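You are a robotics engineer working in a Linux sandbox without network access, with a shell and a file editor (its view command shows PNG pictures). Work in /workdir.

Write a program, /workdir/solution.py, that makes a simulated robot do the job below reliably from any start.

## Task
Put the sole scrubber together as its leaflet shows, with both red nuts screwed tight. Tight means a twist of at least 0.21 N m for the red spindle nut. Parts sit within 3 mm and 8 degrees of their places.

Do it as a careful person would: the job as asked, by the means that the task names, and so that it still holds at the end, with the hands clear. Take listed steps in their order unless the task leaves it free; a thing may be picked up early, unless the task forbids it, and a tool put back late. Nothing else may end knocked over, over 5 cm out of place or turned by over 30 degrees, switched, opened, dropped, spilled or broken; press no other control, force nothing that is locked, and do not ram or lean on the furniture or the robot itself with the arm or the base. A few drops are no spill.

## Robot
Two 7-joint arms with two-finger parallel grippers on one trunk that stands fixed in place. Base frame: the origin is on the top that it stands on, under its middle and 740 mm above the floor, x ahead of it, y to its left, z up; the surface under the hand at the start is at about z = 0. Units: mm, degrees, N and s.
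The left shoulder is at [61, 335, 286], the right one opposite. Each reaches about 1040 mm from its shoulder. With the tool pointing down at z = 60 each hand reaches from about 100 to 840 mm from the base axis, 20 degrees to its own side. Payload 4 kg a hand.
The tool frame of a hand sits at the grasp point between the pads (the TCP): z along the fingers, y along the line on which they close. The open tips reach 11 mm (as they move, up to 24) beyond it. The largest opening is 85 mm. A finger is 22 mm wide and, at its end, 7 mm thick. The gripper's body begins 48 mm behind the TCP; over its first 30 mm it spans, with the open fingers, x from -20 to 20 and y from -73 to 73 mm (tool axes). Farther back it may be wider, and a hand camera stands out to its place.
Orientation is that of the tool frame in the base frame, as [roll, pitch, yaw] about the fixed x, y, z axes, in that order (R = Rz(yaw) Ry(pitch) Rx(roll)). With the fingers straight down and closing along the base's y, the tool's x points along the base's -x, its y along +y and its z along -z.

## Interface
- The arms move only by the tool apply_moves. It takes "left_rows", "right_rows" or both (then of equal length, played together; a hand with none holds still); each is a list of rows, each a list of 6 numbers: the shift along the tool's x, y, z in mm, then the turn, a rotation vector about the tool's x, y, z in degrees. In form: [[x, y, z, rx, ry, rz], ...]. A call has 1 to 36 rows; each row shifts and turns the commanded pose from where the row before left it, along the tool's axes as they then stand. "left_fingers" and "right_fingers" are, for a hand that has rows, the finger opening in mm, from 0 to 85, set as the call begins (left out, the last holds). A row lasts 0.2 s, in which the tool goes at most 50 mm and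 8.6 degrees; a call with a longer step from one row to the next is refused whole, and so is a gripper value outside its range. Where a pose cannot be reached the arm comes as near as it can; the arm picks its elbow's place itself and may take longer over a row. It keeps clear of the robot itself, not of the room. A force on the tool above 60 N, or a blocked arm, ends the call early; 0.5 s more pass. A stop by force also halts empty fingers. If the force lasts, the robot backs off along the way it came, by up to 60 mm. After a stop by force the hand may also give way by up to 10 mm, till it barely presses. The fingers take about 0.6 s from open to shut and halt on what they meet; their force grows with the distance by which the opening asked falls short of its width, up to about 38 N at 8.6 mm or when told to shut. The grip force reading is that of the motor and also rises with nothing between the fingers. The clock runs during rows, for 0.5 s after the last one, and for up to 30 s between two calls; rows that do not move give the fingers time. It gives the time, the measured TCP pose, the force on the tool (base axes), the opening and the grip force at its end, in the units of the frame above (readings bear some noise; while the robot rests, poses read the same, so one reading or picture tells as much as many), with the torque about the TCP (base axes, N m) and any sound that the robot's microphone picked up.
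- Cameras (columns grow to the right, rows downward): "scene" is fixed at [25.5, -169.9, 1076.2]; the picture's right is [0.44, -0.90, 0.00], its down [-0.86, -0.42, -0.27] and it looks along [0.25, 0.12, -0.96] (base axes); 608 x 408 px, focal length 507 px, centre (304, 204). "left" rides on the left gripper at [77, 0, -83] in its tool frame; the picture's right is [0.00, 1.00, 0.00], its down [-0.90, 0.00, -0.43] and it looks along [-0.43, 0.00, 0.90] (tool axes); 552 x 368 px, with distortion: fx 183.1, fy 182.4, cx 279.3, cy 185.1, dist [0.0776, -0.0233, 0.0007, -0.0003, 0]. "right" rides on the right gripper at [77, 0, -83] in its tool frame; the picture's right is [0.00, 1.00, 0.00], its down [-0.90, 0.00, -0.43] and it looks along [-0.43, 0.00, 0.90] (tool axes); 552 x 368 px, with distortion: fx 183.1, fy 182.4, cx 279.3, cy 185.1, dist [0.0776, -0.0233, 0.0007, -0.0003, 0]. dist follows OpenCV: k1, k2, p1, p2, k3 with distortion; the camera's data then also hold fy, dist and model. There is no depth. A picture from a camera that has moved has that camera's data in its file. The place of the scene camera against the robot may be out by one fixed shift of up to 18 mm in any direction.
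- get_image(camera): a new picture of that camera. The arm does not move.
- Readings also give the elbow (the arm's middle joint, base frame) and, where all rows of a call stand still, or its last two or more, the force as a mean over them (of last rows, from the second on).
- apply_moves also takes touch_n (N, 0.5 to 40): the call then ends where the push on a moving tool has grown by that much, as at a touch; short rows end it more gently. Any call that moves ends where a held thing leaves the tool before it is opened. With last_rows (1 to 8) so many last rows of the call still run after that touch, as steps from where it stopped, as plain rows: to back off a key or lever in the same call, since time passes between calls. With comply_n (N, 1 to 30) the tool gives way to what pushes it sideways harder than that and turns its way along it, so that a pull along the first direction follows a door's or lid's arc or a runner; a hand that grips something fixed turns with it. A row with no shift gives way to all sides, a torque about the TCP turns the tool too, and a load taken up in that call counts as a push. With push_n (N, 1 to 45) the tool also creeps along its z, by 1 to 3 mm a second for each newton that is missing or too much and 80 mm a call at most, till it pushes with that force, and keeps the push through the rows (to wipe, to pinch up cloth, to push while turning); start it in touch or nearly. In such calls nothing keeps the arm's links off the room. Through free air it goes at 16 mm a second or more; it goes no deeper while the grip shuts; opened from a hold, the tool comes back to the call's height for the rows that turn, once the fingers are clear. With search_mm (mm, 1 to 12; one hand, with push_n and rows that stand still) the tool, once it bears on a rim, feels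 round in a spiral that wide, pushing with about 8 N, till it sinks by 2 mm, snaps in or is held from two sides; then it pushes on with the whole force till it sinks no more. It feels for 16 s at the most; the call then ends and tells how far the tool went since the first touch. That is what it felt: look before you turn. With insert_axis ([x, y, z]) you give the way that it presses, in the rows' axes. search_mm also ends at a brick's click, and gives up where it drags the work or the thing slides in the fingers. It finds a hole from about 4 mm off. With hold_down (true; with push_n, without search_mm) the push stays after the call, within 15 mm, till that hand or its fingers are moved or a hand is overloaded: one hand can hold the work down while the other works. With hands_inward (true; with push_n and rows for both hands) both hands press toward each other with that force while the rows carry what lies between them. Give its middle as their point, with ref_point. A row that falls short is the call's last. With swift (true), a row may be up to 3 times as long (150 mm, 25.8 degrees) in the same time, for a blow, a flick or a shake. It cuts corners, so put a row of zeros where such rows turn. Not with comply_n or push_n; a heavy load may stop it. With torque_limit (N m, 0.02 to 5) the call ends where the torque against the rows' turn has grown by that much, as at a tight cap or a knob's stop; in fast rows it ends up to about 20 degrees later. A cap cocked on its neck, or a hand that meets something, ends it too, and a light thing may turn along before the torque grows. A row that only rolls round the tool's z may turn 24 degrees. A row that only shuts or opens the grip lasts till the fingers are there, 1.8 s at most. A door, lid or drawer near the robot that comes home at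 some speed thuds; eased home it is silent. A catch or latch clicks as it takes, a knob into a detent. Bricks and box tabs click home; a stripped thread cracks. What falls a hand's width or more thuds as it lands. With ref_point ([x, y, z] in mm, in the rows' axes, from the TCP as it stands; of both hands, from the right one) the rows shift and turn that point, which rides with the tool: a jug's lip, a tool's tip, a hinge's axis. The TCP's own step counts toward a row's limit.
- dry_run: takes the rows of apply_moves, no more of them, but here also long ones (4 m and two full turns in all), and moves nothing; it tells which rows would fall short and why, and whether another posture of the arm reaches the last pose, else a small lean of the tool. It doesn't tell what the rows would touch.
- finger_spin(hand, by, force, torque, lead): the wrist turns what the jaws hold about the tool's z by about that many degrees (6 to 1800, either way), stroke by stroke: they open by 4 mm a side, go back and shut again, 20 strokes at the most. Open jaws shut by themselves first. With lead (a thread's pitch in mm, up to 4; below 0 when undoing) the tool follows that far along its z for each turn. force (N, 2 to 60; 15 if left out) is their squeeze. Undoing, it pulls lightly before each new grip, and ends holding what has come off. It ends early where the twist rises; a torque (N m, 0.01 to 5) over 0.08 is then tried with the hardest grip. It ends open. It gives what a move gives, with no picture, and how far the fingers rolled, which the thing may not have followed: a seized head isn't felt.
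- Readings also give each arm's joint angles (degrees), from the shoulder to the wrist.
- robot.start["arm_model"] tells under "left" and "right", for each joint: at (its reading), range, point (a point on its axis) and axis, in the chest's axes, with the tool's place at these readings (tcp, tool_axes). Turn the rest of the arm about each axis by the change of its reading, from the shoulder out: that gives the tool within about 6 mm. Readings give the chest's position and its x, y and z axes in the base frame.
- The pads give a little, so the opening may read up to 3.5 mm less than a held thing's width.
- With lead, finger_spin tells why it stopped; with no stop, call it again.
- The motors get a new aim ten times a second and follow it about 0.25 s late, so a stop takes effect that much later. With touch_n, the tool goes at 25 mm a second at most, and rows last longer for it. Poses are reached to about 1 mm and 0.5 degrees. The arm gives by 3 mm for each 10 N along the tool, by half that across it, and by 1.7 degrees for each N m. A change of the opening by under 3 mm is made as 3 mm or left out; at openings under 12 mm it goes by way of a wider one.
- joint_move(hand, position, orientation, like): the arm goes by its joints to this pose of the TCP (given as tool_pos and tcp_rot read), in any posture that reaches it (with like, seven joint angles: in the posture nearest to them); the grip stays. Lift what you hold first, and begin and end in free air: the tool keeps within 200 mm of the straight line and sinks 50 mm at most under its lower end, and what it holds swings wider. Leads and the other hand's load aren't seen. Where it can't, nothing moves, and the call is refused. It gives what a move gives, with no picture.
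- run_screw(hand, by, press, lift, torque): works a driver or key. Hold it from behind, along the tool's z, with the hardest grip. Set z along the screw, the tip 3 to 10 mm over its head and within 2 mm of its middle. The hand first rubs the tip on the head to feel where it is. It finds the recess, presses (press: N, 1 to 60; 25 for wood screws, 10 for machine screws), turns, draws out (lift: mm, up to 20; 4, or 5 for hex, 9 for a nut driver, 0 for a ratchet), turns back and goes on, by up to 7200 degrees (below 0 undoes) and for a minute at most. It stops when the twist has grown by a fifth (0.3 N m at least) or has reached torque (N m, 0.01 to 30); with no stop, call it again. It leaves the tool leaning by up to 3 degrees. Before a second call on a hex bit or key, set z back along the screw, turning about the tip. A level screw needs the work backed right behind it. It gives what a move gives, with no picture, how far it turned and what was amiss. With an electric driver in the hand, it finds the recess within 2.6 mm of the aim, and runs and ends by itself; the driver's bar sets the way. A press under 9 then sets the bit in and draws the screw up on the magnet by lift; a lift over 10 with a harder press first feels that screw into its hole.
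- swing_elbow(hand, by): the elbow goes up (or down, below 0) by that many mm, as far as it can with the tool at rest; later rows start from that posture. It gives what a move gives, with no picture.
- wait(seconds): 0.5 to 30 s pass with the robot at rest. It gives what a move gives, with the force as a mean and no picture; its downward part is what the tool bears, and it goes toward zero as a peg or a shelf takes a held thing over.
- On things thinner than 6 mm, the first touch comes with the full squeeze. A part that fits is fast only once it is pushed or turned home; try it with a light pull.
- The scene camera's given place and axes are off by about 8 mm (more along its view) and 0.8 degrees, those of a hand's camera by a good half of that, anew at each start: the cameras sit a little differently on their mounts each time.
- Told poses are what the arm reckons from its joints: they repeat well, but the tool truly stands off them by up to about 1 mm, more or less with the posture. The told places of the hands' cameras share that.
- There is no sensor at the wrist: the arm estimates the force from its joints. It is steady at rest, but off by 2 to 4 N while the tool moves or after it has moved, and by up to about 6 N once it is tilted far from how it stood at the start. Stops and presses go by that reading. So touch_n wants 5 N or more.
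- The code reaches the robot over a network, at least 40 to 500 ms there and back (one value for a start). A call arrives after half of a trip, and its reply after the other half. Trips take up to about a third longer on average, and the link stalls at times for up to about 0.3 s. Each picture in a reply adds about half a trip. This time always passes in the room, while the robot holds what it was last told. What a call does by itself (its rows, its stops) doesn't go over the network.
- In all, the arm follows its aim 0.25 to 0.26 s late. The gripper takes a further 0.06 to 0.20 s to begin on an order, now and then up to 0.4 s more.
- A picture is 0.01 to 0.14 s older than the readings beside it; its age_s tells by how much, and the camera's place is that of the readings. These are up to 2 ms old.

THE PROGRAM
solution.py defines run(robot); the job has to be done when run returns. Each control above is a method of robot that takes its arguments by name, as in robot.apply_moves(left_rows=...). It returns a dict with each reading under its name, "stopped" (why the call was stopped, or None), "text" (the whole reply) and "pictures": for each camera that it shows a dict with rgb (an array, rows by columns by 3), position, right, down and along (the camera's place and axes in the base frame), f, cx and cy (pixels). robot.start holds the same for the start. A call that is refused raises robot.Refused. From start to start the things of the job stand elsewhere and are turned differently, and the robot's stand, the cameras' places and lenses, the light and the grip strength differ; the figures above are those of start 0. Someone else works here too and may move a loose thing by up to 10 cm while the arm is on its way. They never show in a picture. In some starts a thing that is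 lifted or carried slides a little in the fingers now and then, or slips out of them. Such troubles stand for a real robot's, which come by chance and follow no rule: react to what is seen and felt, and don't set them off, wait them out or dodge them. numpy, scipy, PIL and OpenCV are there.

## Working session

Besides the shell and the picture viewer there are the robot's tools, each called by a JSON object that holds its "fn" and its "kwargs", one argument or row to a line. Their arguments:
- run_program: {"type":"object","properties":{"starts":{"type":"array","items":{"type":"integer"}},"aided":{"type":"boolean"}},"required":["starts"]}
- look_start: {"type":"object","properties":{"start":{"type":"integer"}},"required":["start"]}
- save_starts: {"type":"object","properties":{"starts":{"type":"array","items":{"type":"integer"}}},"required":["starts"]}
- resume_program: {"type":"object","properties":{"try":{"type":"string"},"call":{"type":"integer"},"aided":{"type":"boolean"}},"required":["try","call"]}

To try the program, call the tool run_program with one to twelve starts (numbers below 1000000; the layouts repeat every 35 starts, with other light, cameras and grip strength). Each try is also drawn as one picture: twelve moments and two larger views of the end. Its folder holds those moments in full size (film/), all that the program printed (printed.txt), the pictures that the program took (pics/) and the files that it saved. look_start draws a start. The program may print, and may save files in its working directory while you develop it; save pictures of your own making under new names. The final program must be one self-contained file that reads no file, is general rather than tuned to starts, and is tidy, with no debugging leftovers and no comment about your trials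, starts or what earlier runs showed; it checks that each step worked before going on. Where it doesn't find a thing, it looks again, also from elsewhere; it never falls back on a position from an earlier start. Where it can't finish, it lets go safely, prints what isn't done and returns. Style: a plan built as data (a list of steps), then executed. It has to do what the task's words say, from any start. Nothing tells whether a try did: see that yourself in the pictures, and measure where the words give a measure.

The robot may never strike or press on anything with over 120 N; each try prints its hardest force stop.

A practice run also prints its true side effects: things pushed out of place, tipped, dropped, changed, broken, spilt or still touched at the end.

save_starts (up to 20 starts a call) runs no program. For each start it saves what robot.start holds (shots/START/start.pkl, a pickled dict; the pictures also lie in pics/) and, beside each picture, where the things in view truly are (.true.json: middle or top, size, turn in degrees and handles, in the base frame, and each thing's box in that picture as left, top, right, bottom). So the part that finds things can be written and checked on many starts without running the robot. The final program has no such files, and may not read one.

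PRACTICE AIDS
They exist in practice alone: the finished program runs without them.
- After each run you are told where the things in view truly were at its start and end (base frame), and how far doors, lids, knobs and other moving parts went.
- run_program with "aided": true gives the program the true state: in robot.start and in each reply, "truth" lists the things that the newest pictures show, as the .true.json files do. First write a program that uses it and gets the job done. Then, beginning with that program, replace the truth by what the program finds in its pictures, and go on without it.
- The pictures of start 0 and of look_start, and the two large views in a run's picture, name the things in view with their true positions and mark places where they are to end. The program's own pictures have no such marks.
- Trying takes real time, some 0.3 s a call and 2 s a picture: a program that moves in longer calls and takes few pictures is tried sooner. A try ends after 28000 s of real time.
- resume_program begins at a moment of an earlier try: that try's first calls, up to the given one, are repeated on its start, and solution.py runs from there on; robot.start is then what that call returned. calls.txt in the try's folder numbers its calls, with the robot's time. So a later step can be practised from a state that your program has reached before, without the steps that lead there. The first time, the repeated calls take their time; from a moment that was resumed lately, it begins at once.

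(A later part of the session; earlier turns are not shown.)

```bash
cd /workdir; ls; ls src dev; wc -l src/*; cat mk.sh; cat src/a_head.py src/b_camera.py
```

```text
dev
lg.sh
mk.sh
mont.py
pics
runs
shots
solution.py
src
start0
tt.py
viz
dev:
S0.npy
S1.npy
S10.npy
S11.npy
S12.npy
S13.npy
S14.npy
S15.npy
S16.npy
S17.npy
S18.npy
S19.npy
S2.npy
S3.npy
S4.npy
S5.npy
S6.npy
S7.npy
S8.npy
S9.npy
cal0.pkl
cal1.pkl
cal10.pkl
cal11.pkl
cal12.pkl
cal13.pkl
cal14.pkl
cal15.pkl
cal16.pkl
cal17.pkl
cal18.pkl
cal19.pkl
cal2.pkl
cal3.pkl
cal4.pkl
cal5.pkl
cal6.pkl
cal7.pkl
cal8.pkl
cal9.pkl
calls.py
caltruth.py
ds.py
e1.py
e10.py
e2.py
e3.py
e4.py
e5.py
e6.py
e7.py
e8.py
e9.py
hmodel.py
hmodel2.py
hooks.py
hp.pkl
hp2.pkl
kin.py
leaf.py
mounts.pkl
pics.py
rec.py
slides.py
sol0.pkl
sol1.pkl
sol10.pkl
sol11.pkl
sol12.pkl
sol13.pkl
sol14.pkl
sol15.pkl
sol16.pkl
sol17.pkl
sol18.pkl
sol19.pkl
sol2.pkl
sol3.pkl
sol4.pkl
sol5.pkl
sol6.pkl
sol7.pkl
sol8.pkl
sol9.pkl
src_v1
t1.py
t2.py
t3.py
t4.py
t5.py
t6.py
t7.py
t_cal.py
t_col.py
t_comp.py
t_cov.py
t_ev.py
t_fl.py
t_geo.py
t_geo2.py
t_h.py
t_hard.py
t_map.py
t_path.py
t_plan.py
t_spot.py
t_sw2.py
t_sw3.py
t_sweep.py
t_tr.py
v0.py
xlib.py
zoom.py

src:
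a_head.py
b_camera.py
c_parts.py
d_arm.py
e_map.py
f_hand.py
g_plan.py
h_job.py
  160 src/a_head.py
  217 src/b_camera.py
  138 src/c_parts.py
   61 src/d_arm.py
  111 src/e_map.py
  109 src/f_hand.py
  270 src/g_plan.py
  278 src/h_job.py
 1344 total
#!/bin/sh
cd /workdir
if [ "$1" = final ]; then cat src/[a-h]_*.py > solution.py; else cat src/[a-h]_*.py dev/hooks.py dev/rec.py > solution.py; fi
python -m pyflakes solution.py 2>/dev/null; python -c "import solution"; rm -f log.txt
"""Put the sole scrubber together as its leaflet shows.

The hand cameras survey the bench, are calibrated on the housing, and yield the parts and a
height map of all that stands in the way.  PLAN is then executed step by step: for each step a
part, an arm and a grasp are chosen that keep clear of the map, and the result is checked.
Lengths are in mm and angles in degrees; the bench top is at z = 0.
"""
from contextlib import suppress
from dataclasses import dataclass, field
from functools import cache, cached_property
from itertools import product

import cv2
import numpy as np
from scipy import ndimage
from scipy.optimize import least_squares
from scipy.spatial.transform import Rotation

# ---------------------------------------------------------------- the kit and its leaflet

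PLAN = [  # (action, part, side of the housing: -1 right, 0 middle, +1 left)
    ("mount", "flange", -1), ("mount", "flange", 1), ("mount", "brush", 0),
    ("mount", "black ring", -1), ("mount", "black ring", 1),
    ("mount", "blue ring", -1), ("mount", "blue ring", 1),
    ("mount", "white ring", -1), ("mount", "white ring", 1),
    ("mount", "flange", -1), ("mount", "flange", 1),
    ("mount", "guard", -1), ("mount", "guard", 1),
    ("mount", "nut", -1), ("tighten", "nut", -1),
    ("mount", "nut", 1), ("tighten", "nut", 1),
]


@dataclass(frozen=True)
class Kind:
    slabs: tuple  # from its foot up: half sizes along its own x and y, and the height of each slab's top
    period: float  # the turn after which it fits again; 0 if it fits at any turn
    width: float  # between the pads, which close along its y
    floor: float  # height of the fingertips over its foot when it is held

    @cached_property
    def half(self):
        return max(self.slabs)[:2]

    @property
    def height(self):
        return self.slabs[-1][2]

    @property
    def round(self):
        return self.half[0] == self.half[1]

    @cached_property
    def hull(self):
        """Points whose convex hull is the part's."""
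        points, bottom = [], 0.0
        for half_x, half_y, top in self.slabs:
            for z in (bottom, top):
                points += list(circle(half_x, z, 24)[0]) if self.round else product((-half_x, half_x), (-half_y, half_y), [z])
            bottom = top
        return np.array(points)


RING = Kind(((27.5, 27.5, 18.0),), 90.0, 55.0, 3.0)
KINDS = {"flange": Kind(((20.0, 20.0, 9.0),), 90.0, 40.0, 2.0),
         "black ring": RING, "blue ring": RING, "white ring": RING,
         "nut": Kind(((10.0, 10.0, 4.0), (15.0, 15.0, 14.0)), 0.0, 29.0, 4.0),
         "guard": Kind(((45.0, 9.0, 15.0), (45.0, 2.5, 62.0)), 180.0, 4.0, 40.0),
         "brush": Kind(((45.0, 25.0, 12.0), (42.5, 22.5, 32.0)), 180.0, 45.0, 15.0)}
CELL, LEVEL_STEP = 2.0, 6.0  # of the bench maps
BOARD_Z = 300.0  # how high a leaning board is taken to be

# The housing, in its own frame: x across, y along, origin on the bench under its middle.
DECK_Z, FRAME_Z, COLLAR_Z, SHOULDER_Z, PIN_Z = 50.0, 57.0, 56.0, 126.0, 143.0
SPINDLE_Y, SLOT_Y, COLLAR_R, FRAME_WALL = 80.0, 135.0, 16.0, 4.0
FRAMES = [(0.0, 45.7, 25.7), (-SLOT_Y, 45.7, 9.7), (SLOT_Y, 45.7, 9.7)]  # y, inner half sizes
HOUSING_HALF = (72.0, 152.0)
HUB_R, HOLE_HALF = 14.3, 6.5
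THREAD_PITCH, NUT_TORQUE = 1.25, 0.42

UP = np.array([0.0, 0.0, 1.0])
HANDS = ("right", "left")
SIDE = {"right": -1, "left": 1}


# ---------------------------------------------------------------- small geometry

def turn(axis, angle):
    """Rotation matrix about one of the axes 'x', 'y', 'z'."""
    c, s = np.cos(np.radians(angle)), np.sin(np.radians(angle))
    return np.array({"x": [[1, 0, 0], [0, c, -s], [0, s, c]],
                     "y": [[c, 0, s], [0, 1, 0], [-s, 0, c]],
                     "z": [[c, -s, 0], [s, c, 0], [0, 0, 1]]}[axis], float)


def pointing_down(yaw, lean=0.0):
    """Tool axes with the camera looking toward yaw; lean tips the hand about its closing line."""
    return turn("z", yaw) @ np.diag([-1.0, 1.0, -1.0]) @ turn("y", lean)


def wrap(angle, period=360.0):
    return (angle + period / 2) % period - period / 2


def unit(vectors):
    return vectors / np.maximum(np.linalg.norm(vectors, axis=-1, keepdims=True), 1e-9)


@dataclass
class Pose:
    p: np.ndarray
    R: np.ndarray

    @staticmethod
    def flat(x, y, z=0.0, yaw=0.0):
        return Pose(np.array([x, y, z], float), turn("z", yaw))

    @property
    def yaw(self):
        return np.degrees(np.arctan2(self.R[1, 0], self.R[0, 0]))

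    def __call__(self, points):
        return np.asarray(points) @ self.R.T + self.p

    def __mul__(self, other):
        return Pose(self(other.p), self.R @ other.R)

    def inverse(self):
        return Pose(-self.R.T @ self.p, self.R.T)

    def shifted(self, by):
        return Pose(self.p + by, self.R)

    def step_to(self, other):
        """The shift and the turn (rotation vector), in this pose's own axes, that lead to the other."""
        return np.r_[self.R.T @ (other.p - self.p), Rotation.from_matrix(self.R.T @ other.R).as_rotvec(degrees=True)]

    def nudged(self, step):
        """This pose after a shift and a turn (rotation vector) in its own axes."""
        return self * Pose(np.asarray(step[:3], float), Rotation.from_rotvec(step[3:], degrees=True).as_matrix())


def circle(radius, z, count=32):
    """Points of a level circle and their outward normals."""
    angles = np.linspace(0, 2 * np.pi, count, endpoint=False)
    normals = np.c_[np.cos(angles), np.sin(angles), np.zeros(count)]
    return normals * radius + UP * z, normals


def rectangle(half_x, half_y, z, corner, spacing):
    """Points on the sides of a level rectangle, short of its corners, and their outward normals."""
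    points, normals = [], []
    for normal in np.array([[1.0, 0, 0], [-1, 0, 0], [0, 1, 0], [0, -1, 0]]):
        along = np.cross(UP, normal)
        out, half = abs(normal @ [half_x, half_y, 0]), abs(along @ [half_x, half_y, 0]) - corner
        for offset in np.linspace(-half, half, max(2, int(2 * half / spacing) + 1)):
            points.append(normal * out + along * offset + UP * z)
            normals.append(normal)
    return np.array(points), np.array(normals)


# ---------------------------------------------------------------- pictures

FINGER_OUTLINE = [(0, 335), (70, 268), (130, 245), (178, 202), (236, 202), (236, 285), (324, 285),
                  (324, 202), (382, 202), (430, 245), (490, 268), (552, 325), (552, 368), (0, 368)]


class Eye:
    """A hand camera: its lens, its white balance and its mount on the tool."""

    def __init__(self, picture, tool):
        self.focal = np.array([picture["f"], picture["fy"]])
        self.centre = np.array([picture["cx"], picture["cy"]])
        self.dist = np.array(picture["dist"])
        axes = np.c_[picture["right"], picture["down"], picture["along"]]
        self.mount = tool.inverse() * Pose(np.array(picture["position"], float), axes)
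        self.free = np.zeros(picture["rgb"].shape[:2], np.uint8)  # pixels not hidden by open fingers
        self.free[3:-3, 3:-3] = 1
        cv2.fillPoly(self.free, [np.array(FINGER_OUTLINE)], 0)
        self.white = np.ones(3, np.float32)

    def balance(self, views):
        """Take the bench, which fills most of these views, as neutral grey of brightness 1."""
        self.white = np.median(np.concatenate([v.rgb[self.free > 0][::7] for v in views]), 0).astype(np.float32)

    def pixels(self, points):
        """Pixels of points given in the camera's axes, and whether the lens takes them in."""
        depth = np.maximum(points[..., 2], 1e-3)
        x, y = np.clip(points[..., 0] / depth, -3, 3), np.clip(points[..., 1] / depth, -3, 3)
        k1, k2, p1, p2, k3 = self.dist.tolist()
        r2 = x * x + y * y
        gain = 1 + r2 * (k1 + r2 * (k2 + r2 * k3))
        bent = np.stack([x * gain + 2 * p1 * x * y + p2 * (r2 + 2 * x * x),
                         y * gain + 2 * p2 * x * y + p1 * (r2 + 2 * y * y)], -1)
        return bent * self.focal + self.centre, (points[..., 2] > 1) & (r2 < 3.0)


class View:
    """One picture and the tool pose it was taken from."""

    def __init__(self, eye, rgb, tool):
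        self.eye, self.rgb, self.tool = eye, rgb, tool

    @property
    def camera(self):
        return self.tool * self.eye.mount

    def project(self, points, camera=None):
        camera = camera or self.camera
        return self.eye.pixels((points - camera.p) @ camera.R)[0]

    def locate(self, points):
        """Pixels of the points (far outside the picture where the lens misses them)."""
        camera = self.camera
        pixels, seen = self.eye.pixels((points - camera.p) @ camera.R)
        return np.where(seen[..., None], pixels, -99).astype(np.float32)

    def sample(self, image, points):
        """Values of the image at a 2-D array of points, and where open fingers don't hide them."""
        pixels = self.locate(points)
        return (cv2.remap(image, pixels, None, cv2.INTER_LINEAR),
                cv2.remap(self.eye.free, pixels, None, cv2.INTER_NEAREST) > 0)

    def shows(self, points):
        return self.sample(self.eye.free, points[None])[1][0]

    def colours(self):
        return self.rgb.astype(np.float32) / self.eye.white

    def channel(self, name):
        return tint(self.colours(), name)


def tint(colours, name):
    """How much white-balanced colours show the named quality."""
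    red, green, blue = np.moveaxis(colours, -1, 0)
    level = colours.max(-1) + 0.12
    return {"light": lambda: (red + green + blue) / 3,
            "warm": lambda: red - blue,
            "green": lambda: (green - red) / level,
            "red": lambda: (red - green - np.abs(green - blue)) / level,
            "orange": lambda: np.minimum(red - blue, 2.5 * (green - blue)) / level,
            "yellow": lambda: (np.minimum(red, green) - blue) / level,
            "blue": lambda: (blue - red) / level}[name]()


def level_grid(xs, ys, z):
    return np.stack(np.broadcast_arrays(xs[:, None], ys[None, :], z), -1)


def match_oblong(image, cell, half_x, half_y):
    """For each cell of a map, how well an oblong there is filled and set off from its rim, and its best turn."""
    reach = int((np.hypot(half_x, half_y) + 15) / cell)
    offsets, yaws, scores = np.arange(-reach, reach + 1) * cell, np.arange(0, 180, 3), []
    for yaw in yaws:
        beyond = np.abs(level_grid(offsets, offsets, 0.0) @ turn("z", yaw))[..., :2] - [half_x, half_y]
        core, rim = beyond.max(-1) < 0, (beyond.max(-1) >= 0) & (beyond.max(-1) < 12)
        ends, sides = rim & (beyond[..., 0] >= 0), rim & (beyond[..., 1] >= 0)
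        scores.append(cv2.filter2D(image, -1, core / core.sum() - 0.25 * (ends / ends.sum() + sides / sides.sum())))
    return np.max(scores, 0), yaws[np.argmax(scores, 0)]


def find_edges(view, image, points, normals, reach, sign):
    """Search the image across the model's edges for the steepest rise (sign 1), fall (-1) or either (0).

    Returns the pixels found, the search directions and the steepness.
    """
    start = view.project(points)
    along = view.project(points + 0.1 * np.cross(UP, normals)) - start
    across = unit(along[:, ::-1] * [1, -1])
    across *= np.sign(((view.project(points + 0.1 * normals) - start) * across).sum(1))[:, None]
    return search_across(image, start, across, reach, sign)


def search_across(image, start, across, reach, sign):
    steps = np.arange(-reach - 0.75, reach + 0.76, 0.25)
    track = (start[:, None] + steps[None, :, None] * across[:, None]).astype(np.float32)
    profile = cv2.remap(image, track, None, cv2.INTER_CUBIC)
    slope = profile[:, 4:] - profile[:, :-4]
    slope = np.where(np.reshape(sign, (-1, 1)) == 0, np.abs(slope), slope * np.reshape(sign, (-1, 1)))
    best, rows = slope[:, 1:-1].argmax(1) + 1, np.arange(len(start))
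    before, peak, after = slope[rows, best - 1], slope[rows, best], slope[rows, best + 1]
    fine = np.clip(0.5 * (before - after) / np.minimum(before - 2 * peak + after, -1e-6), -1, 1)
    return start + (steps[best + 2] + 0.25 * fine)[:, None] * across, across, peak


# ---------------------------------------------------------------- the housing, and calibration on it

def spot_housing(views):
    """Rough pose of the housing: the green oblong of its size that the views agree on."""
    xs, ys = np.arange(100, 800, 2 * CELL), np.arange(-600, 600, 2 * CELL)
    votes, count = 0, 0
    for view in views:
        green, seen = view.sample(view.channel("green"), level_grid(xs, ys, DECK_Z))
        votes, count = votes + (seen & (green > 0.13)), count + seen
    green = ndimage.grey_closing(votes / np.maximum(count, 2), 5) ** 3
    scores, yaws = match_oblong(green.astype(np.float32), 2 * CELL, *HOUSING_HALF)
    row, column = np.unravel_index(scores.argmax(), scores.shape)
    return Pose.flat(xs[row], ys[column], 0, wrap(yaws[row, column], 180)) if scores.max() > 0.3 else None


def match_frames(view, housing):
    """Pixels of the deck's four outer frame corners, by matching a drawing of the black frames."""
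    cell = 1.5
    xs, ys = np.arange(-105, 105.1, cell), np.arange(-195, 195.1, cell)
    x, y = np.meshgrid(xs[28:-28], ys[28:-28], indexing="ij")
    black = np.hypot(x, np.abs(y) - SPINDLE_Y) < COLLAR_R
    for middle, half_x, half_y in FRAMES:
        outside = np.maximum(np.abs(x) - half_x, np.abs(y - middle) - half_y)
        black |= (outside > -0.5) & (outside < FRAME_WALL + 0.5)
    drawing = cv2.GaussianBlur(black.astype(np.float32), (0, 0), 1.0)
    drawing -= cv2.GaussianBlur(drawing, (0, 0), 5.0)
    shade = -np.log(view.colours()[..., 1] + 0.1)
    best = (-1.0, None)
    for scale, yaw in product(np.arange(0.94, 1.061, 0.015), np.arange(-6, 6.1, 1.5)):
        guess = housing * Pose.flat(0, 0, (DECK_Z + FRAME_Z) / 2, yaw)
        top, seen = view.sample(shade, guess(level_grid(xs * scale, ys * scale, 0.0)))
        seen = seen.astype(np.float32)
        top = seen * (top - cv2.GaussianBlur(top * seen, (0, 0), 5.0) / (cv2.GaussianBlur(seen, (0, 0), 5.0) + 1e-3))
        _, score, _, (column, row) = cv2.minMaxLoc(cv2.matchTemplate(top, drawing, cv2.TM_CCORR_NORMED))
        if score > best[0]:
            best = (score, guess, scale, np.array([row - 28, column - 28, 0]) * cell)
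    _, guess, scale, shift = best
    corners = np.array([[sx * 46.0, sy * 110.0, 0.0] for sx, sy in product((-1, 1), (-1, 1))])
    return corners + UP * (DECK_Z + FRAME_Z) / 2, view.project(guess((corners + shift) * scale))


def frame_edges(view, housing, reach):
    """Outline of the frames and collars against the green deck: model points, pixels, directions."""
    pieces = []
    for middle, half_x, half_y in FRAMES:
        for wall, outward in ((0.0, -1), (FRAME_WALL, 1)):
            points, normals = rectangle(half_x + wall, half_y + wall, 0.0, 5 + wall, 6)
            pieces.append((points + [0, middle, 0], normals * outward))
    for side in (-1, 1):
        points, normals = circle(COLLAR_R, 0.0, 16)
        pieces.append((points + [0, side * SPINDLE_Y, 0], normals))
    points, normals = map(np.concatenate, zip(*pieces))
    facing = ((housing.inverse()(view.camera.p) - points) * normals).sum(1) > 0
    points[:, 2] = np.where(facing, DECK_Z, FRAME_Z)
    pixels = view.locate(housing(points))
    usable = view.shows(housing(points))
    for side in (-1, 1):
        spindle = view.project(housing(np.linspace([0, side * SPINDLE_Y, DECK_Z], [0, side * SPINDLE_Y, PIN_Z], 30)))
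        usable &= np.linalg.norm(pixels[:, None] - spindle, axis=2).min(1) > 9
    points, normals = points[usable], normals[usable]
    found, across, steep = find_edges(view, view.colours()[..., 1].copy(), housing(points), normals @ housing.R.T, reach, 1)
    clear = steep > 0.4 * np.median(steep)
    return points[clear], found[clear], across[clear]


def calibrate(views, housing):
    """Fit the camera's mount and the housing's pose to views from all round.

    Returns the pose and the median misfit in pixels.
    """
    eye = views[0].eye

    def adjust(sights):
        def moved(step):
            return housing * Pose.flat(step[0], step[1], 0, step[2]), eye.mount.nudged(step[3:])

        def misfit(step):
            pose, mount = moved(step)
            return np.concatenate([((view.project(pose(points), view.tool * mount) - found) * across).sum(1)
                                   for view, (points, found, across) in zip(views, sights)] + [0.05 * step])

        fit = least_squares(misfit, np.zeros(9), loss="soft_l1", f_scale=0.3, max_nfev=25)
        return (*moved(fit.x), np.median(np.abs(fit.fun)))

    matches = [match_frames(view, housing) for view in views]
    housing, eye.mount, error = adjust([(np.repeat(corners, 2, 0), np.repeat(pixels, 2, 0), np.tile(np.eye(2), (4, 1)))
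                                        for corners, pixels in matches])
    for reach in (2.0, 1.5, 1.0):
        housing, eye.mount, error = adjust([frame_edges(view, housing, reach) for view in views])
    return housing, error
```

```bash
cd /workdir; cat src/c_parts.py src/d_arm.py
```

```text
# ---------------------------------------------------------------- finding the parts

def ramp(values, low, high):
    return np.clip((values - low) / (high - low), 0, 1)


def band(image, inner, outer):
    """Mean of a bench map over a ring round each cell."""
    reach = int(outer / CELL)
    radius = np.hypot(*np.mgrid[-reach:reach + 1, -reach:reach + 1]) * CELL
    kernel = ((radius >= inner) & (radius <= outer)).astype(np.float32)
    return cv2.filter2D(image, -1, kernel / kernel.sum())


def evidence(view, xs, ys):
    """For each kind a map of how much the view speaks for such a part there, and a map of what it sees."""
    colours = view.colours()
    flange, seen = view.sample(colours, level_grid(xs, ys, KINDS["flange"].height))
    light = tint(flange, "light")
    face = band(light, 10.5, 17) + 1e-3
    blemish = np.sqrt(np.abs(band(light * light, 10.5, 17) / face ** 2 - 1))
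    blemish += band(np.abs(tint(flange, "blue")) + np.abs(tint(flange, "green")), 0, 17)
    maps = {"flange": ramp(1 - band(light, 0, 4.5) / face - 2 * blemish, 0.1, 0.35) * ramp(face, 0.4, 0.6)}

    red = ramp(tint(flange, "red"), 0.2, 0.35)
    maps["nut"] = ramp(band(red, 5, 12) - 1.5 * band(red, 20, 28), 0.45, 0.7)

    ring = view.sample(colours, level_grid(xs, ys, KINDS["white ring"].height))[0]
    light, orange = tint(ring, "light"), ramp(tint(ring, "orange"), 0.15, 0.3)
    hub = ramp(band(orange, 9.5, 13) - band(orange, 18, 25), 0.5, 0.7)
    hub *= ramp(1 - band(light, 0, 4.5) / (band(light, 9.5, 13) + 0.05), 0.2, 0.4)
    blue, bright = ramp(band(tint(ring, "blue"), 18, 25), 0.25, 0.4), ramp(band(light, 18, 25), 0.35, 0.55)
    maps["blue ring"] = hub * blue
    maps["white ring"] = hub * (1 - blue) * bright
    maps["black ring"] = hub * (1 - blue) * (1 - bright)

    yellow = ramp(tint(colours, "yellow"), 0.25, 0.38)
    smooth = cv2.blur(colours, (3, 3))
    brown = ramp(tint(smooth, "orange"), 0.12, 0.25) * (1 - yellow)
    bristles = brown * ramp(tint(smooth, "light"), 0.45, 0.3)
    for name, layers in (("guard", ((yellow, 5), (yellow, 30), (yellow, 52))), ("brush", ((brown, 8), (bristles, 26)))):
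        maps[name] = np.min([view.sample(image, level_grid(xs, ys, z))[0] for image, z in layers], 0)
    return maps, band(seen.astype(np.float32), 0, 14) > 0.9


def hole_yaw(views, kind, pose):
    """The turn of a part's square hole, from the fourfold pattern of light round its rim."""
    spokes = circle(1, 0, 48)[1]
    points = np.multiply.outer([1.05, 1.17, 1.3], spokes) * HOLE_HALF + pose.p + UP * kind.height
    waves = (spokes[:, 0] + 1j * spokes[:, 1]) ** 4
    total = sum(view.sample(view.channel("light"), points)[0].sum(0) @ waves for view in views)
    return np.degrees(np.angle(total)) / 4


def spot_parts(views, xs, ys):
    """All that looks like a part in the area, best first: (name, rough pose)."""
    votes, count = dict.fromkeys(KINDS, 0), 0
    for view in views:
        maps, seen = evidence(view, xs, ys)
        count = count + seen
        for name, kind in KINDS.items():
            votes[name] = votes[name] + seen * (cv2.dilate(maps[name], np.ones((3, 3))) if kind.round else maps[name])
    found = []
    for name, kind in KINDS.items():
        share = (votes[name] / np.maximum(count, min(len(views), 4))).astype(np.float32)
        best, yaws = ((cv2.GaussianBlur(share, (0, 0), 1.0), np.zeros_like(share)) if kind.round else
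                      match_oblong(share, CELL, kind.half[0], kind.width / 2 + 1))
        while best.max() > 0.25:
            row, column = np.unravel_index(best.argmax(), best.shape)
            found.append((best.max(), name, Pose.flat(xs[row], ys[column], 0, yaws[row, column])))
            best[np.hypot(xs[:, None] - xs[row], ys - ys[column]) < 1.4 * kind.half[0]] = 0
    return [(name, pose) for _, name, pose in sorted(found, key=lambda entry: -entry[0])]


def outline(name):
    """A part's level edges: points and outward normals, their heights on the side toward the camera and
    on the far side (None where there is no edge to go by), the tint that shows them and its outward change."""
    kind = KINDS[name]
    top, hole = kind.height, rectangle(HOLE_HALF, HOLE_HALF, 0, 2.2, 2)
    if name == "flange":
        return [(hole, top, top, "light", 1)]
    if name == "nut":
        return [(circle(3.7, 0, 12), top, top, "warm", 1), (circle(14.6, 0), 5.0, top, "red", -1)]
    if name == "guard":
        return [(rectangle(45, 9, 0, 3, 3), 0.7, 14.3, "yellow", -1), (rectangle(45, 2.5, 0, 2, 6), None, top - 1, "yellow", -1)]
    if name == "brush":
        return [(rectangle(45, 25, 0, 7, 3), 1.5, None, "orange", -1), (rectangle(42.5, 22.5, 0, 7, 4), None, top - 2, "orange", -1)]
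    return [(hole, top, top, "warm", 1), (circle(HUB_R, 0), top, top, "warm", -1)]


def part_edges(view, name, pose, reach):
    """The part's edges in a view: model points, pixels found, search directions, and which are distinct."""
    eye, pieces = pose.inverse()(view.camera.p), []
    for (points, normals), near, far, channel, sign in outline(name):
        heights = np.where(((eye - points) * normals).sum(1) > 0, np.float64(near), np.float64(far))
        keep = np.isfinite(heights)
        points, normals = (points + np.outer(heights, UP))[keep], normals[keep]
        if keep.any():
            found, across, steep = find_edges(view, view.channel(channel), pose(points), normals @ pose.R.T, reach, sign)
            pieces.append((points, found, across, steep > 0.05))
    return [np.concatenate(column) for column in zip(*pieces)]


def fit_part(views, name, pose, freedoms, reaches=(4.0, 2.0, 1.5)):
    """Fit a part's pose to its edges; the freedoms are the steps, in its own axes, that it may take.

    Returns the pose and the share of its edges that are where that pose puts them.
    """
    for reach in reaches:
        sights = [part_edges(view, name, pose, reach) for view in views]

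        def misfit(amounts):
            moved = pose.nudged(amounts @ freedoms)
            return np.concatenate([np.where(distinct, ((view.project(moved(points)) - found) * across).sum(1), 9)
                                   for view, (points, found, across, distinct) in zip(views, sights)] + [0.02 * amounts])

        fit = least_squares(misfit, np.zeros(len(freedoms)), loss="soft_l1", f_scale=0.3, max_nfev=20)
        pose = pose.nudged(fit.x @ freedoms)
    return pose, np.mean(np.abs(fit.fun[:-len(freedoms)]) < 1.0)


def measure(views, name, pose):
    """Pose of a part that stands level about here, and the share of its edges that bear it out."""
    kind = KINDS[name]
    freedoms = np.eye(6)[[0, 1] if kind.round else [0, 1, 5]]
    if kind.period != 90:
        return fit_part(views, name, pose, freedoms)
    for reaches in ((4.0, 2.0), (1.5,)):
        pose, support = fit_part(views, name, Pose.flat(*pose.p, hole_yaw(views, kind, pose)), freedoms, reaches)
    return Pose.flat(*pose.p, hole_yaw(views, kind, pose)), support


def measure_height(view, name, pose, offsets):
    """Pose of a part that is about so far above or below this pose, and the share of its edges that bear it out."""
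    fits = [fit_part([view], name, pose.shifted(UP * offset), np.eye(6)[[2]], (2.0, 1.5)) for offset in offsets]
    return max(fits, key=lambda fit: fit[1])


# ---------------------------------------------------------------- the arms

class Arm:
    """Kinematics of one arm, kept in the elbow-up posture in which its links lie in an upright plane."""

    def __init__(self, start, hand):
        model = start["arm_model"][hand]
        chest = Pose(np.array(start["chest position"]), np.array(start["chest axes"]).T)
        points, tcp = chest(model["point"]), chest(model["tcp"])
        self.shoulder = np.array([points[0, 0], points[0, 1], points[1, 2]])
        self.upper, self.fore, self.hand = np.linalg.norm(np.diff([*points[1:6:2], tcp], axis=0), axis=1)
        self.limits = np.array(model["range"]) + np.outer([5, 3, 3, 4, 5, 4, 7], [1, -1])
        self.limits[3, 0], self.limits[5, 0] = 22, 12  # a nearly straight elbow or wrist follows rows badly
        side = SIDE[hand]
        self.signs = np.array([-side, 1, side, 1, side, 1, side])

    def posture(self, tool):
        """Joint angles that reach the tool pose, or None."""
        wrist = tool.p - self.hand * tool.R[:, 2] - self.shoulder
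        bend = (wrist @ wrist - self.upper ** 2 - self.fore ** 2) / (2 * self.upper * self.fore)
        if abs(bend) > 1:
            return None
        bend = np.arccos(bend)
        pitch = np.arctan2(np.hypot(*wrist[:2]), wrist[2]) - np.arctan2(self.fore * np.sin(bend),
                                                                        self.upper + self.fore * np.cos(bend))
        swing, pitch, bend = np.degrees([np.arctan2(wrist[1], wrist[0]), pitch, bend])
        rest = (turn("z", swing) @ turn("y", pitch + bend)).T @ tool.R * [-1, -1, 1]
        roll = np.degrees(np.arctan2(rest[1, 2], rest[0, 2]))
        rest = turn("z", -roll) @ rest
        tip, spin = np.degrees([np.arctan2(rest[0, 2], rest[2, 2]), np.arctan2(rest[1, 0], rest[1, 1])])
        joints = np.array([swing, pitch, 0, bend, roll, tip, spin]) * self.signs
        return joints if np.all((joints > self.limits[:, 0]) & (joints < self.limits[:, 1])) else None

    def follow(self, tools):
        """Postures that go smoothly through a row of tool poses, or None."""
        postures = []
        for tool in tools:
            postures.append(self.posture(tool))
            if postures[-1] is None:
                return None
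        return postures if np.abs(np.diff(postures, axis=0)).max(initial=0) < 35 else None

    def legs(self, start, goal):
        """Postures that cut a swing into legs so short that the arm takes each straight in its joints."""
        middle = (start + goal) / 2
        ends = [self.links(joints)[2].p for joints in (start, middle, goal)]
        if np.linalg.norm((ends[0] + ends[2]) / 2 - ends[1]) < 70 and np.all(np.abs(goal - start) < [90] * 6 + [140]):
            return [goal]
        return self.legs(start, middle) + self.legs(middle, goal)

    def links(self, joints):
        """Elbow, wrist and tool pose at these joint angles."""
        q = joints * self.signs
        axes = turn("z", q[0]) @ turn("y", q[1])
        elbow = self.shoulder + self.upper * axes[:, 2]
        axes = axes @ turn("z", q[2]) @ turn("y", q[3])
        wrist = elbow + self.fore * axes[:, 2]
        axes = axes @ turn("z", q[4]) @ turn("y", q[5]) @ turn("z", q[6]) * [-1, -1, 1]
        return elbow, wrist, Pose(wrist + self.hand * axes[:, 2], axes)
```

```bash
cd /workdir; cat src/e_map.py src/f_hand.py
```

```text
# ---------------------------------------------------------------- what stands in the way

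class Solid:
    """An upright convex prism with a level or sloping top."""

    def __init__(self, corners, top, slope=(0.0, 0.0), shrink=0.0):
        self.corners = cv2.convexHull(np.asarray(corners, np.float32)[:, :2].copy())[:, 0].astype(float)
        self.normals = unit(np.roll(self.corners, -1, 0) - self.corners)[:, ::-1] * [1, -1]
        self.offsets = (self.normals * self.corners).sum(1) - shrink
        self.top, self.slope = top, np.array(slope)
        self.middle = np.append(self.corners.mean(0), 0.0)

    @staticmethod
    def box(pose, half, top):
        return Solid(pose([[x * half[0], y * half[1], 0] for x, y in product((-1, 1), (-1, 1))]), top)

    @staticmethod
    def column(middle, radius, top):
        return Solid(circle(radius, 0, 16)[0][:, :2] + middle[:2], top)

    def distance(self, points):
        side = (points[..., :2] @ self.normals.T - self.offsets).max(-1)
        above = (points[..., 2] - self.top - points[..., :2] @ self.slope) / np.hypot(1, np.linalg.norm(self.slope))
        return np.hypot(np.maximum(side, 0), np.maximum(above, 0)) + np.minimum(np.maximum(side, above), 0)


def part_solid(kind, pose):
    hull = pose(kind.hull)
    return Solid(hull, hull[:, 2].max())


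def sweep_heights(views, xs, ys):
    """Points at which the views agree on the pattern that they see, from a sweep of level planes."""
    shades = [cv2.GaussianBlur(np.log(view.channel("light") + 0.15), (0, 0), 0.7) for view in views]
    levels, agreement = np.arange(0, 280, LEVEL_STEP), []
    for z in levels:
        grid = level_grid(xs, ys, z).astype(np.float32)
        total, squares, count = np.zeros((3, len(xs), len(ys)), np.float32)
        for view, shade in zip(views, shades):
            if view.camera.p[2] > z + 50:
                pattern, seen = view.sample(shade, grid)
                seen = cv2.GaussianBlur(seen.astype(np.float32), (0, 0), 1.5) > 0.999
                pattern -= cv2.GaussianBlur(pattern, (0, 0), 1.5)
                pattern *= seen / np.sqrt(cv2.GaussianBlur(pattern * pattern, (0, 0), 1.8) + 1e-3)
                total, squares, count = total + pattern, squares + pattern * pattern, count + seen
        agreement.append(cv2.GaussianBlur(total * total - squares, (0, 0), 1.8) / np.maximum(count * (count - 1), 12))
    return level_grid(xs, ys, levels[np.argmax(agreement, 0)])[np.max(agreement, 0) > 0.25]


def clusters(points, least):
    """Groups of at least so many points that hang together."""
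    cells = np.round((points - points.min(0)) / [2 * CELL, 2 * CELL, LEVEL_STEP]).astype(int)
    filled = np.zeros(cells.max(0) + 1, bool)
    filled[tuple(cells.T)] = True
    labels = ndimage.label(ndimage.maximum_filter(filled, (7, 7, 4)))[0][tuple(cells.T)]
    return [points[labels == label] for label in np.flatnonzero(np.bincount(labels) >= least)]


def enclose(points):
    """A solid round the points; a leaning board is taken to go on above what was seen of it."""
    level = np.c_[points[:, :2], np.ones(len(points))]
    triples = np.random.default_rng(0).integers(len(points), size=(300, 3))
    planes = (np.linalg.pinv(level[triples]) @ points[triples, 2:])[..., 0]
    fits = np.abs(planes @ level.T - points[:, 2]) < 10
    board = fits[fits.sum(1).argmax()]
    *slope, top = np.linalg.lstsq(level[board], points[board, 2], rcond=None)[0]
    steepness = np.linalg.norm(slope)
    if steepness < 1 or board.mean() < 0.4 or points[board, 2].min() > 40:
        return Solid(points, np.percentile(points[:, 2], 90) + 8, shrink=2.0)
    seen = points[board, :2]
    foot, ridge = (seen + np.outer(z - top - seen @ slope, slope) / steepness ** 2 for z in (0.0, BOARD_Z))
    return Solid(np.r_[foot, ridge], top + 5, slope, shrink=3.0)


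def wall_behind(outward, offset):
    """The solid that fills all beyond a line."""
    along = np.array([-outward[1], outward[0]])
    return Solid([2000 * a * along + (offset + 2000 * b) * outward for a, b in product((-1, 1), (0, 1))], 3000.0)


def find_walls(marks, inside):
    """Walls that rise from long straight marks on the bench, beyond all the points inside."""
    walls = []
    while True:
        best = (150, None, None)
        for outward in circle(1, 0, 720)[1][:, :2]:
            beyond = np.sort(marks @ outward)
            beyond = beyond[beyond > (inside @ outward).max()]
            counts = np.searchsorted(beyond, beyond + 14) - np.arange(len(beyond))
            if len(beyond) and counts.max() > best[0]:
                best = (counts.max(), outward, beyond[counts.argmax()] + 7)
        _, outward, offset = best
        if outward is None:
            return walls
        walls.append(wall_behind(outward, offset))
        marks = marks[marks @ outward < offset - 25]


def map_bench(views, known):
    """Solids for all that the views show besides the known solids: furniture, leaflets and walls."""
    def clear_of(solids, points):
        return points[np.min([solid.distance(points) for solid in solids], 0) > 22]

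    points = clear_of(known, sweep_heights(views, np.arange(60, 840, 2 * CELL), np.arange(-680, 680, 2 * CELL)))
    solids = [enclose(group) for group in clusters(points[points[:, 2] > 15], 120)]
    solids = [solid for solid in solids if solid.distance(np.array([k.middle for k in known])).min() > 0]
    inside = np.concatenate([solid.corners for solid in known])
    unseen = wall_behind(np.array([1.0, 0.0]), max(inside[:, 0].max() + 80, 700))
    return solids + [unseen] + find_walls(clear_of(solids + [unseen], points[points[:, 2] < 9])[:, :2], inside)


class Setback(Exception):
    """Something did not go as planned; the step can be tried anew."""


@dataclass
class Load:
    part: "Part"
    hold: Pose  # the tool's pose in the part's frame
    width: float


class Hand:
    """One arm with its gripper and camera, as the program drives it."""

    def __init__(self, robot, name):
        self.robot, self.name = robot, name
        self.arm = Arm(robot.start, name)
        self.read(robot.start)
        self.aim = self.tool  # the commanded pose, from which rows go on
        self.trail = []  # the poses by which the hand gets back from its work into free air
        self.load = None
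        self.parked = False
        self.eye = Eye(robot.start["pictures"][name], self.tool)

    def read(self, reply):
        rotation = Rotation.from_euler("xyz", reply[f"{self.name}_tcp_rot"], degrees=True)
        self.tool = Pose(np.array(reply[f"{self.name}_tool_pos"], float), rotation.as_matrix())
        self.joints = np.array(reply[f"{self.name}_joint angles"], float)
        self.width = reply[f"{self.name}_width"]
        self.stopped = reply["stopped"] or ""

    def holds(self, width):
        return max(width - 4, 2) < self.width < width + 6.5

    def check_load(self):
        if self.load and not self.holds(self.load.width):
            raise Setback(f"the {self.load.part.name} has slipped out of the fingers")

    def look(self):
        return View(self.eye, self.robot.get_image(camera=self.name)["pictures"][self.name]["rgb"], self.tool)

    def swing(self, joints, back=True):
        """Go to a posture by the joints; where something stops the arm, it goes back by a leg."""
        for leg in self.arm.legs(self.joints, joints):
            start, goal = self.joints, self.arm.links(leg)[2]
            angles = Rotation.from_matrix(goal.R).as_euler("xyz", degrees=True)
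            try:
                self.read(self.robot.joint_move(hand=self.name, position=goal.p.tolist(), orientation=angles.tolist(),
                                                like=leg.tolist()))
            except self.robot.Refused as refusal:
                raise Setback(f"a move was refused: {refusal}") from refusal
            stopped, arrived = self.stopped, not self.stopped and np.linalg.norm(self.tool.p - goal.p) < 4
            self.aim, self.parked = goal if arrived else self.tool, False
            self.check_load()
            if not arrived:
                if back:
                    self.swing(start, back=False)
                raise Setback(f"the arm did not arrive: {stopped}")

    def can_follow(self, tools):
        rows = [start.step_to(goal).tolist() for start, goal in zip([self.aim] + tools, tools)]
        return "fall short" not in self.robot.dry_run(**{f"{self.name}_rows": rows})["text"]

    def slide(self, goal, step=30.0, opening=None, **options):
        """Go straight to a pose; true if the tool got there with no stop."""
        start = self.aim
        way, twist = goal.p - start.p, start.step_to(goal)[3:]
        count = int(np.clip(np.ceil(max(np.linalg.norm(way) / step, np.linalg.norm(twist) / 6)), 1, 36))
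        axes = [start.nudged([0, 0, 0, *twist * k / count]).R for k in range(count)]
        options[f"{self.name}_rows"] = [[*(R.T @ way / count).tolist(), *(twist / count).tolist()] for R in axes]
        if opening is not None:
            options[f"{self.name}_fingers"] = float(opening)
        self.read(self.robot.apply_moves(**options))
        arrived = not self.stopped and np.linalg.norm(self.tool.p - goal.p) < 5
        if arrived:
            self.aim = goal
        elif "row's line" in self.stopped:
            share = np.clip((self.tool.p - start.p) @ way / max(way @ way, 1e-9), 0, 1)
            self.aim = start.nudged([*start.R.T @ way * share, *twist * share])
        else:
            self.aim = self.tool
        self.check_load()
        return arrived

    def move(self, goal, **options):
        if not self.slide(goal, **options):
            raise Setback(f"the tool did not arrive: {self.stopped or 'it fell short'}")

    def rise(self):
        """Go back up the trail."""
        while self.trail:
            goal = self.trail.pop()
            if goal.p[2] > self.aim.p[2] + 1:
                self.move(goal, touch_n=20)

    def grip(self, opening):
        self.slide(self.aim, opening=opening)

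    def let_go(self):
        self.load = None
        self.grip(min(self.width + RELEASE, 85))

    def spin(self, torque):
        """Screw down the nut between the fingers; true once the twist has risen to the torque."""
        self.read(self.robot.finger_spin(hand=self.name, by=1440, force=15, torque=torque, lead=THREAD_PITCH))
        self.aim = self.tool
        return "rose to the torque" in self.stopped
```

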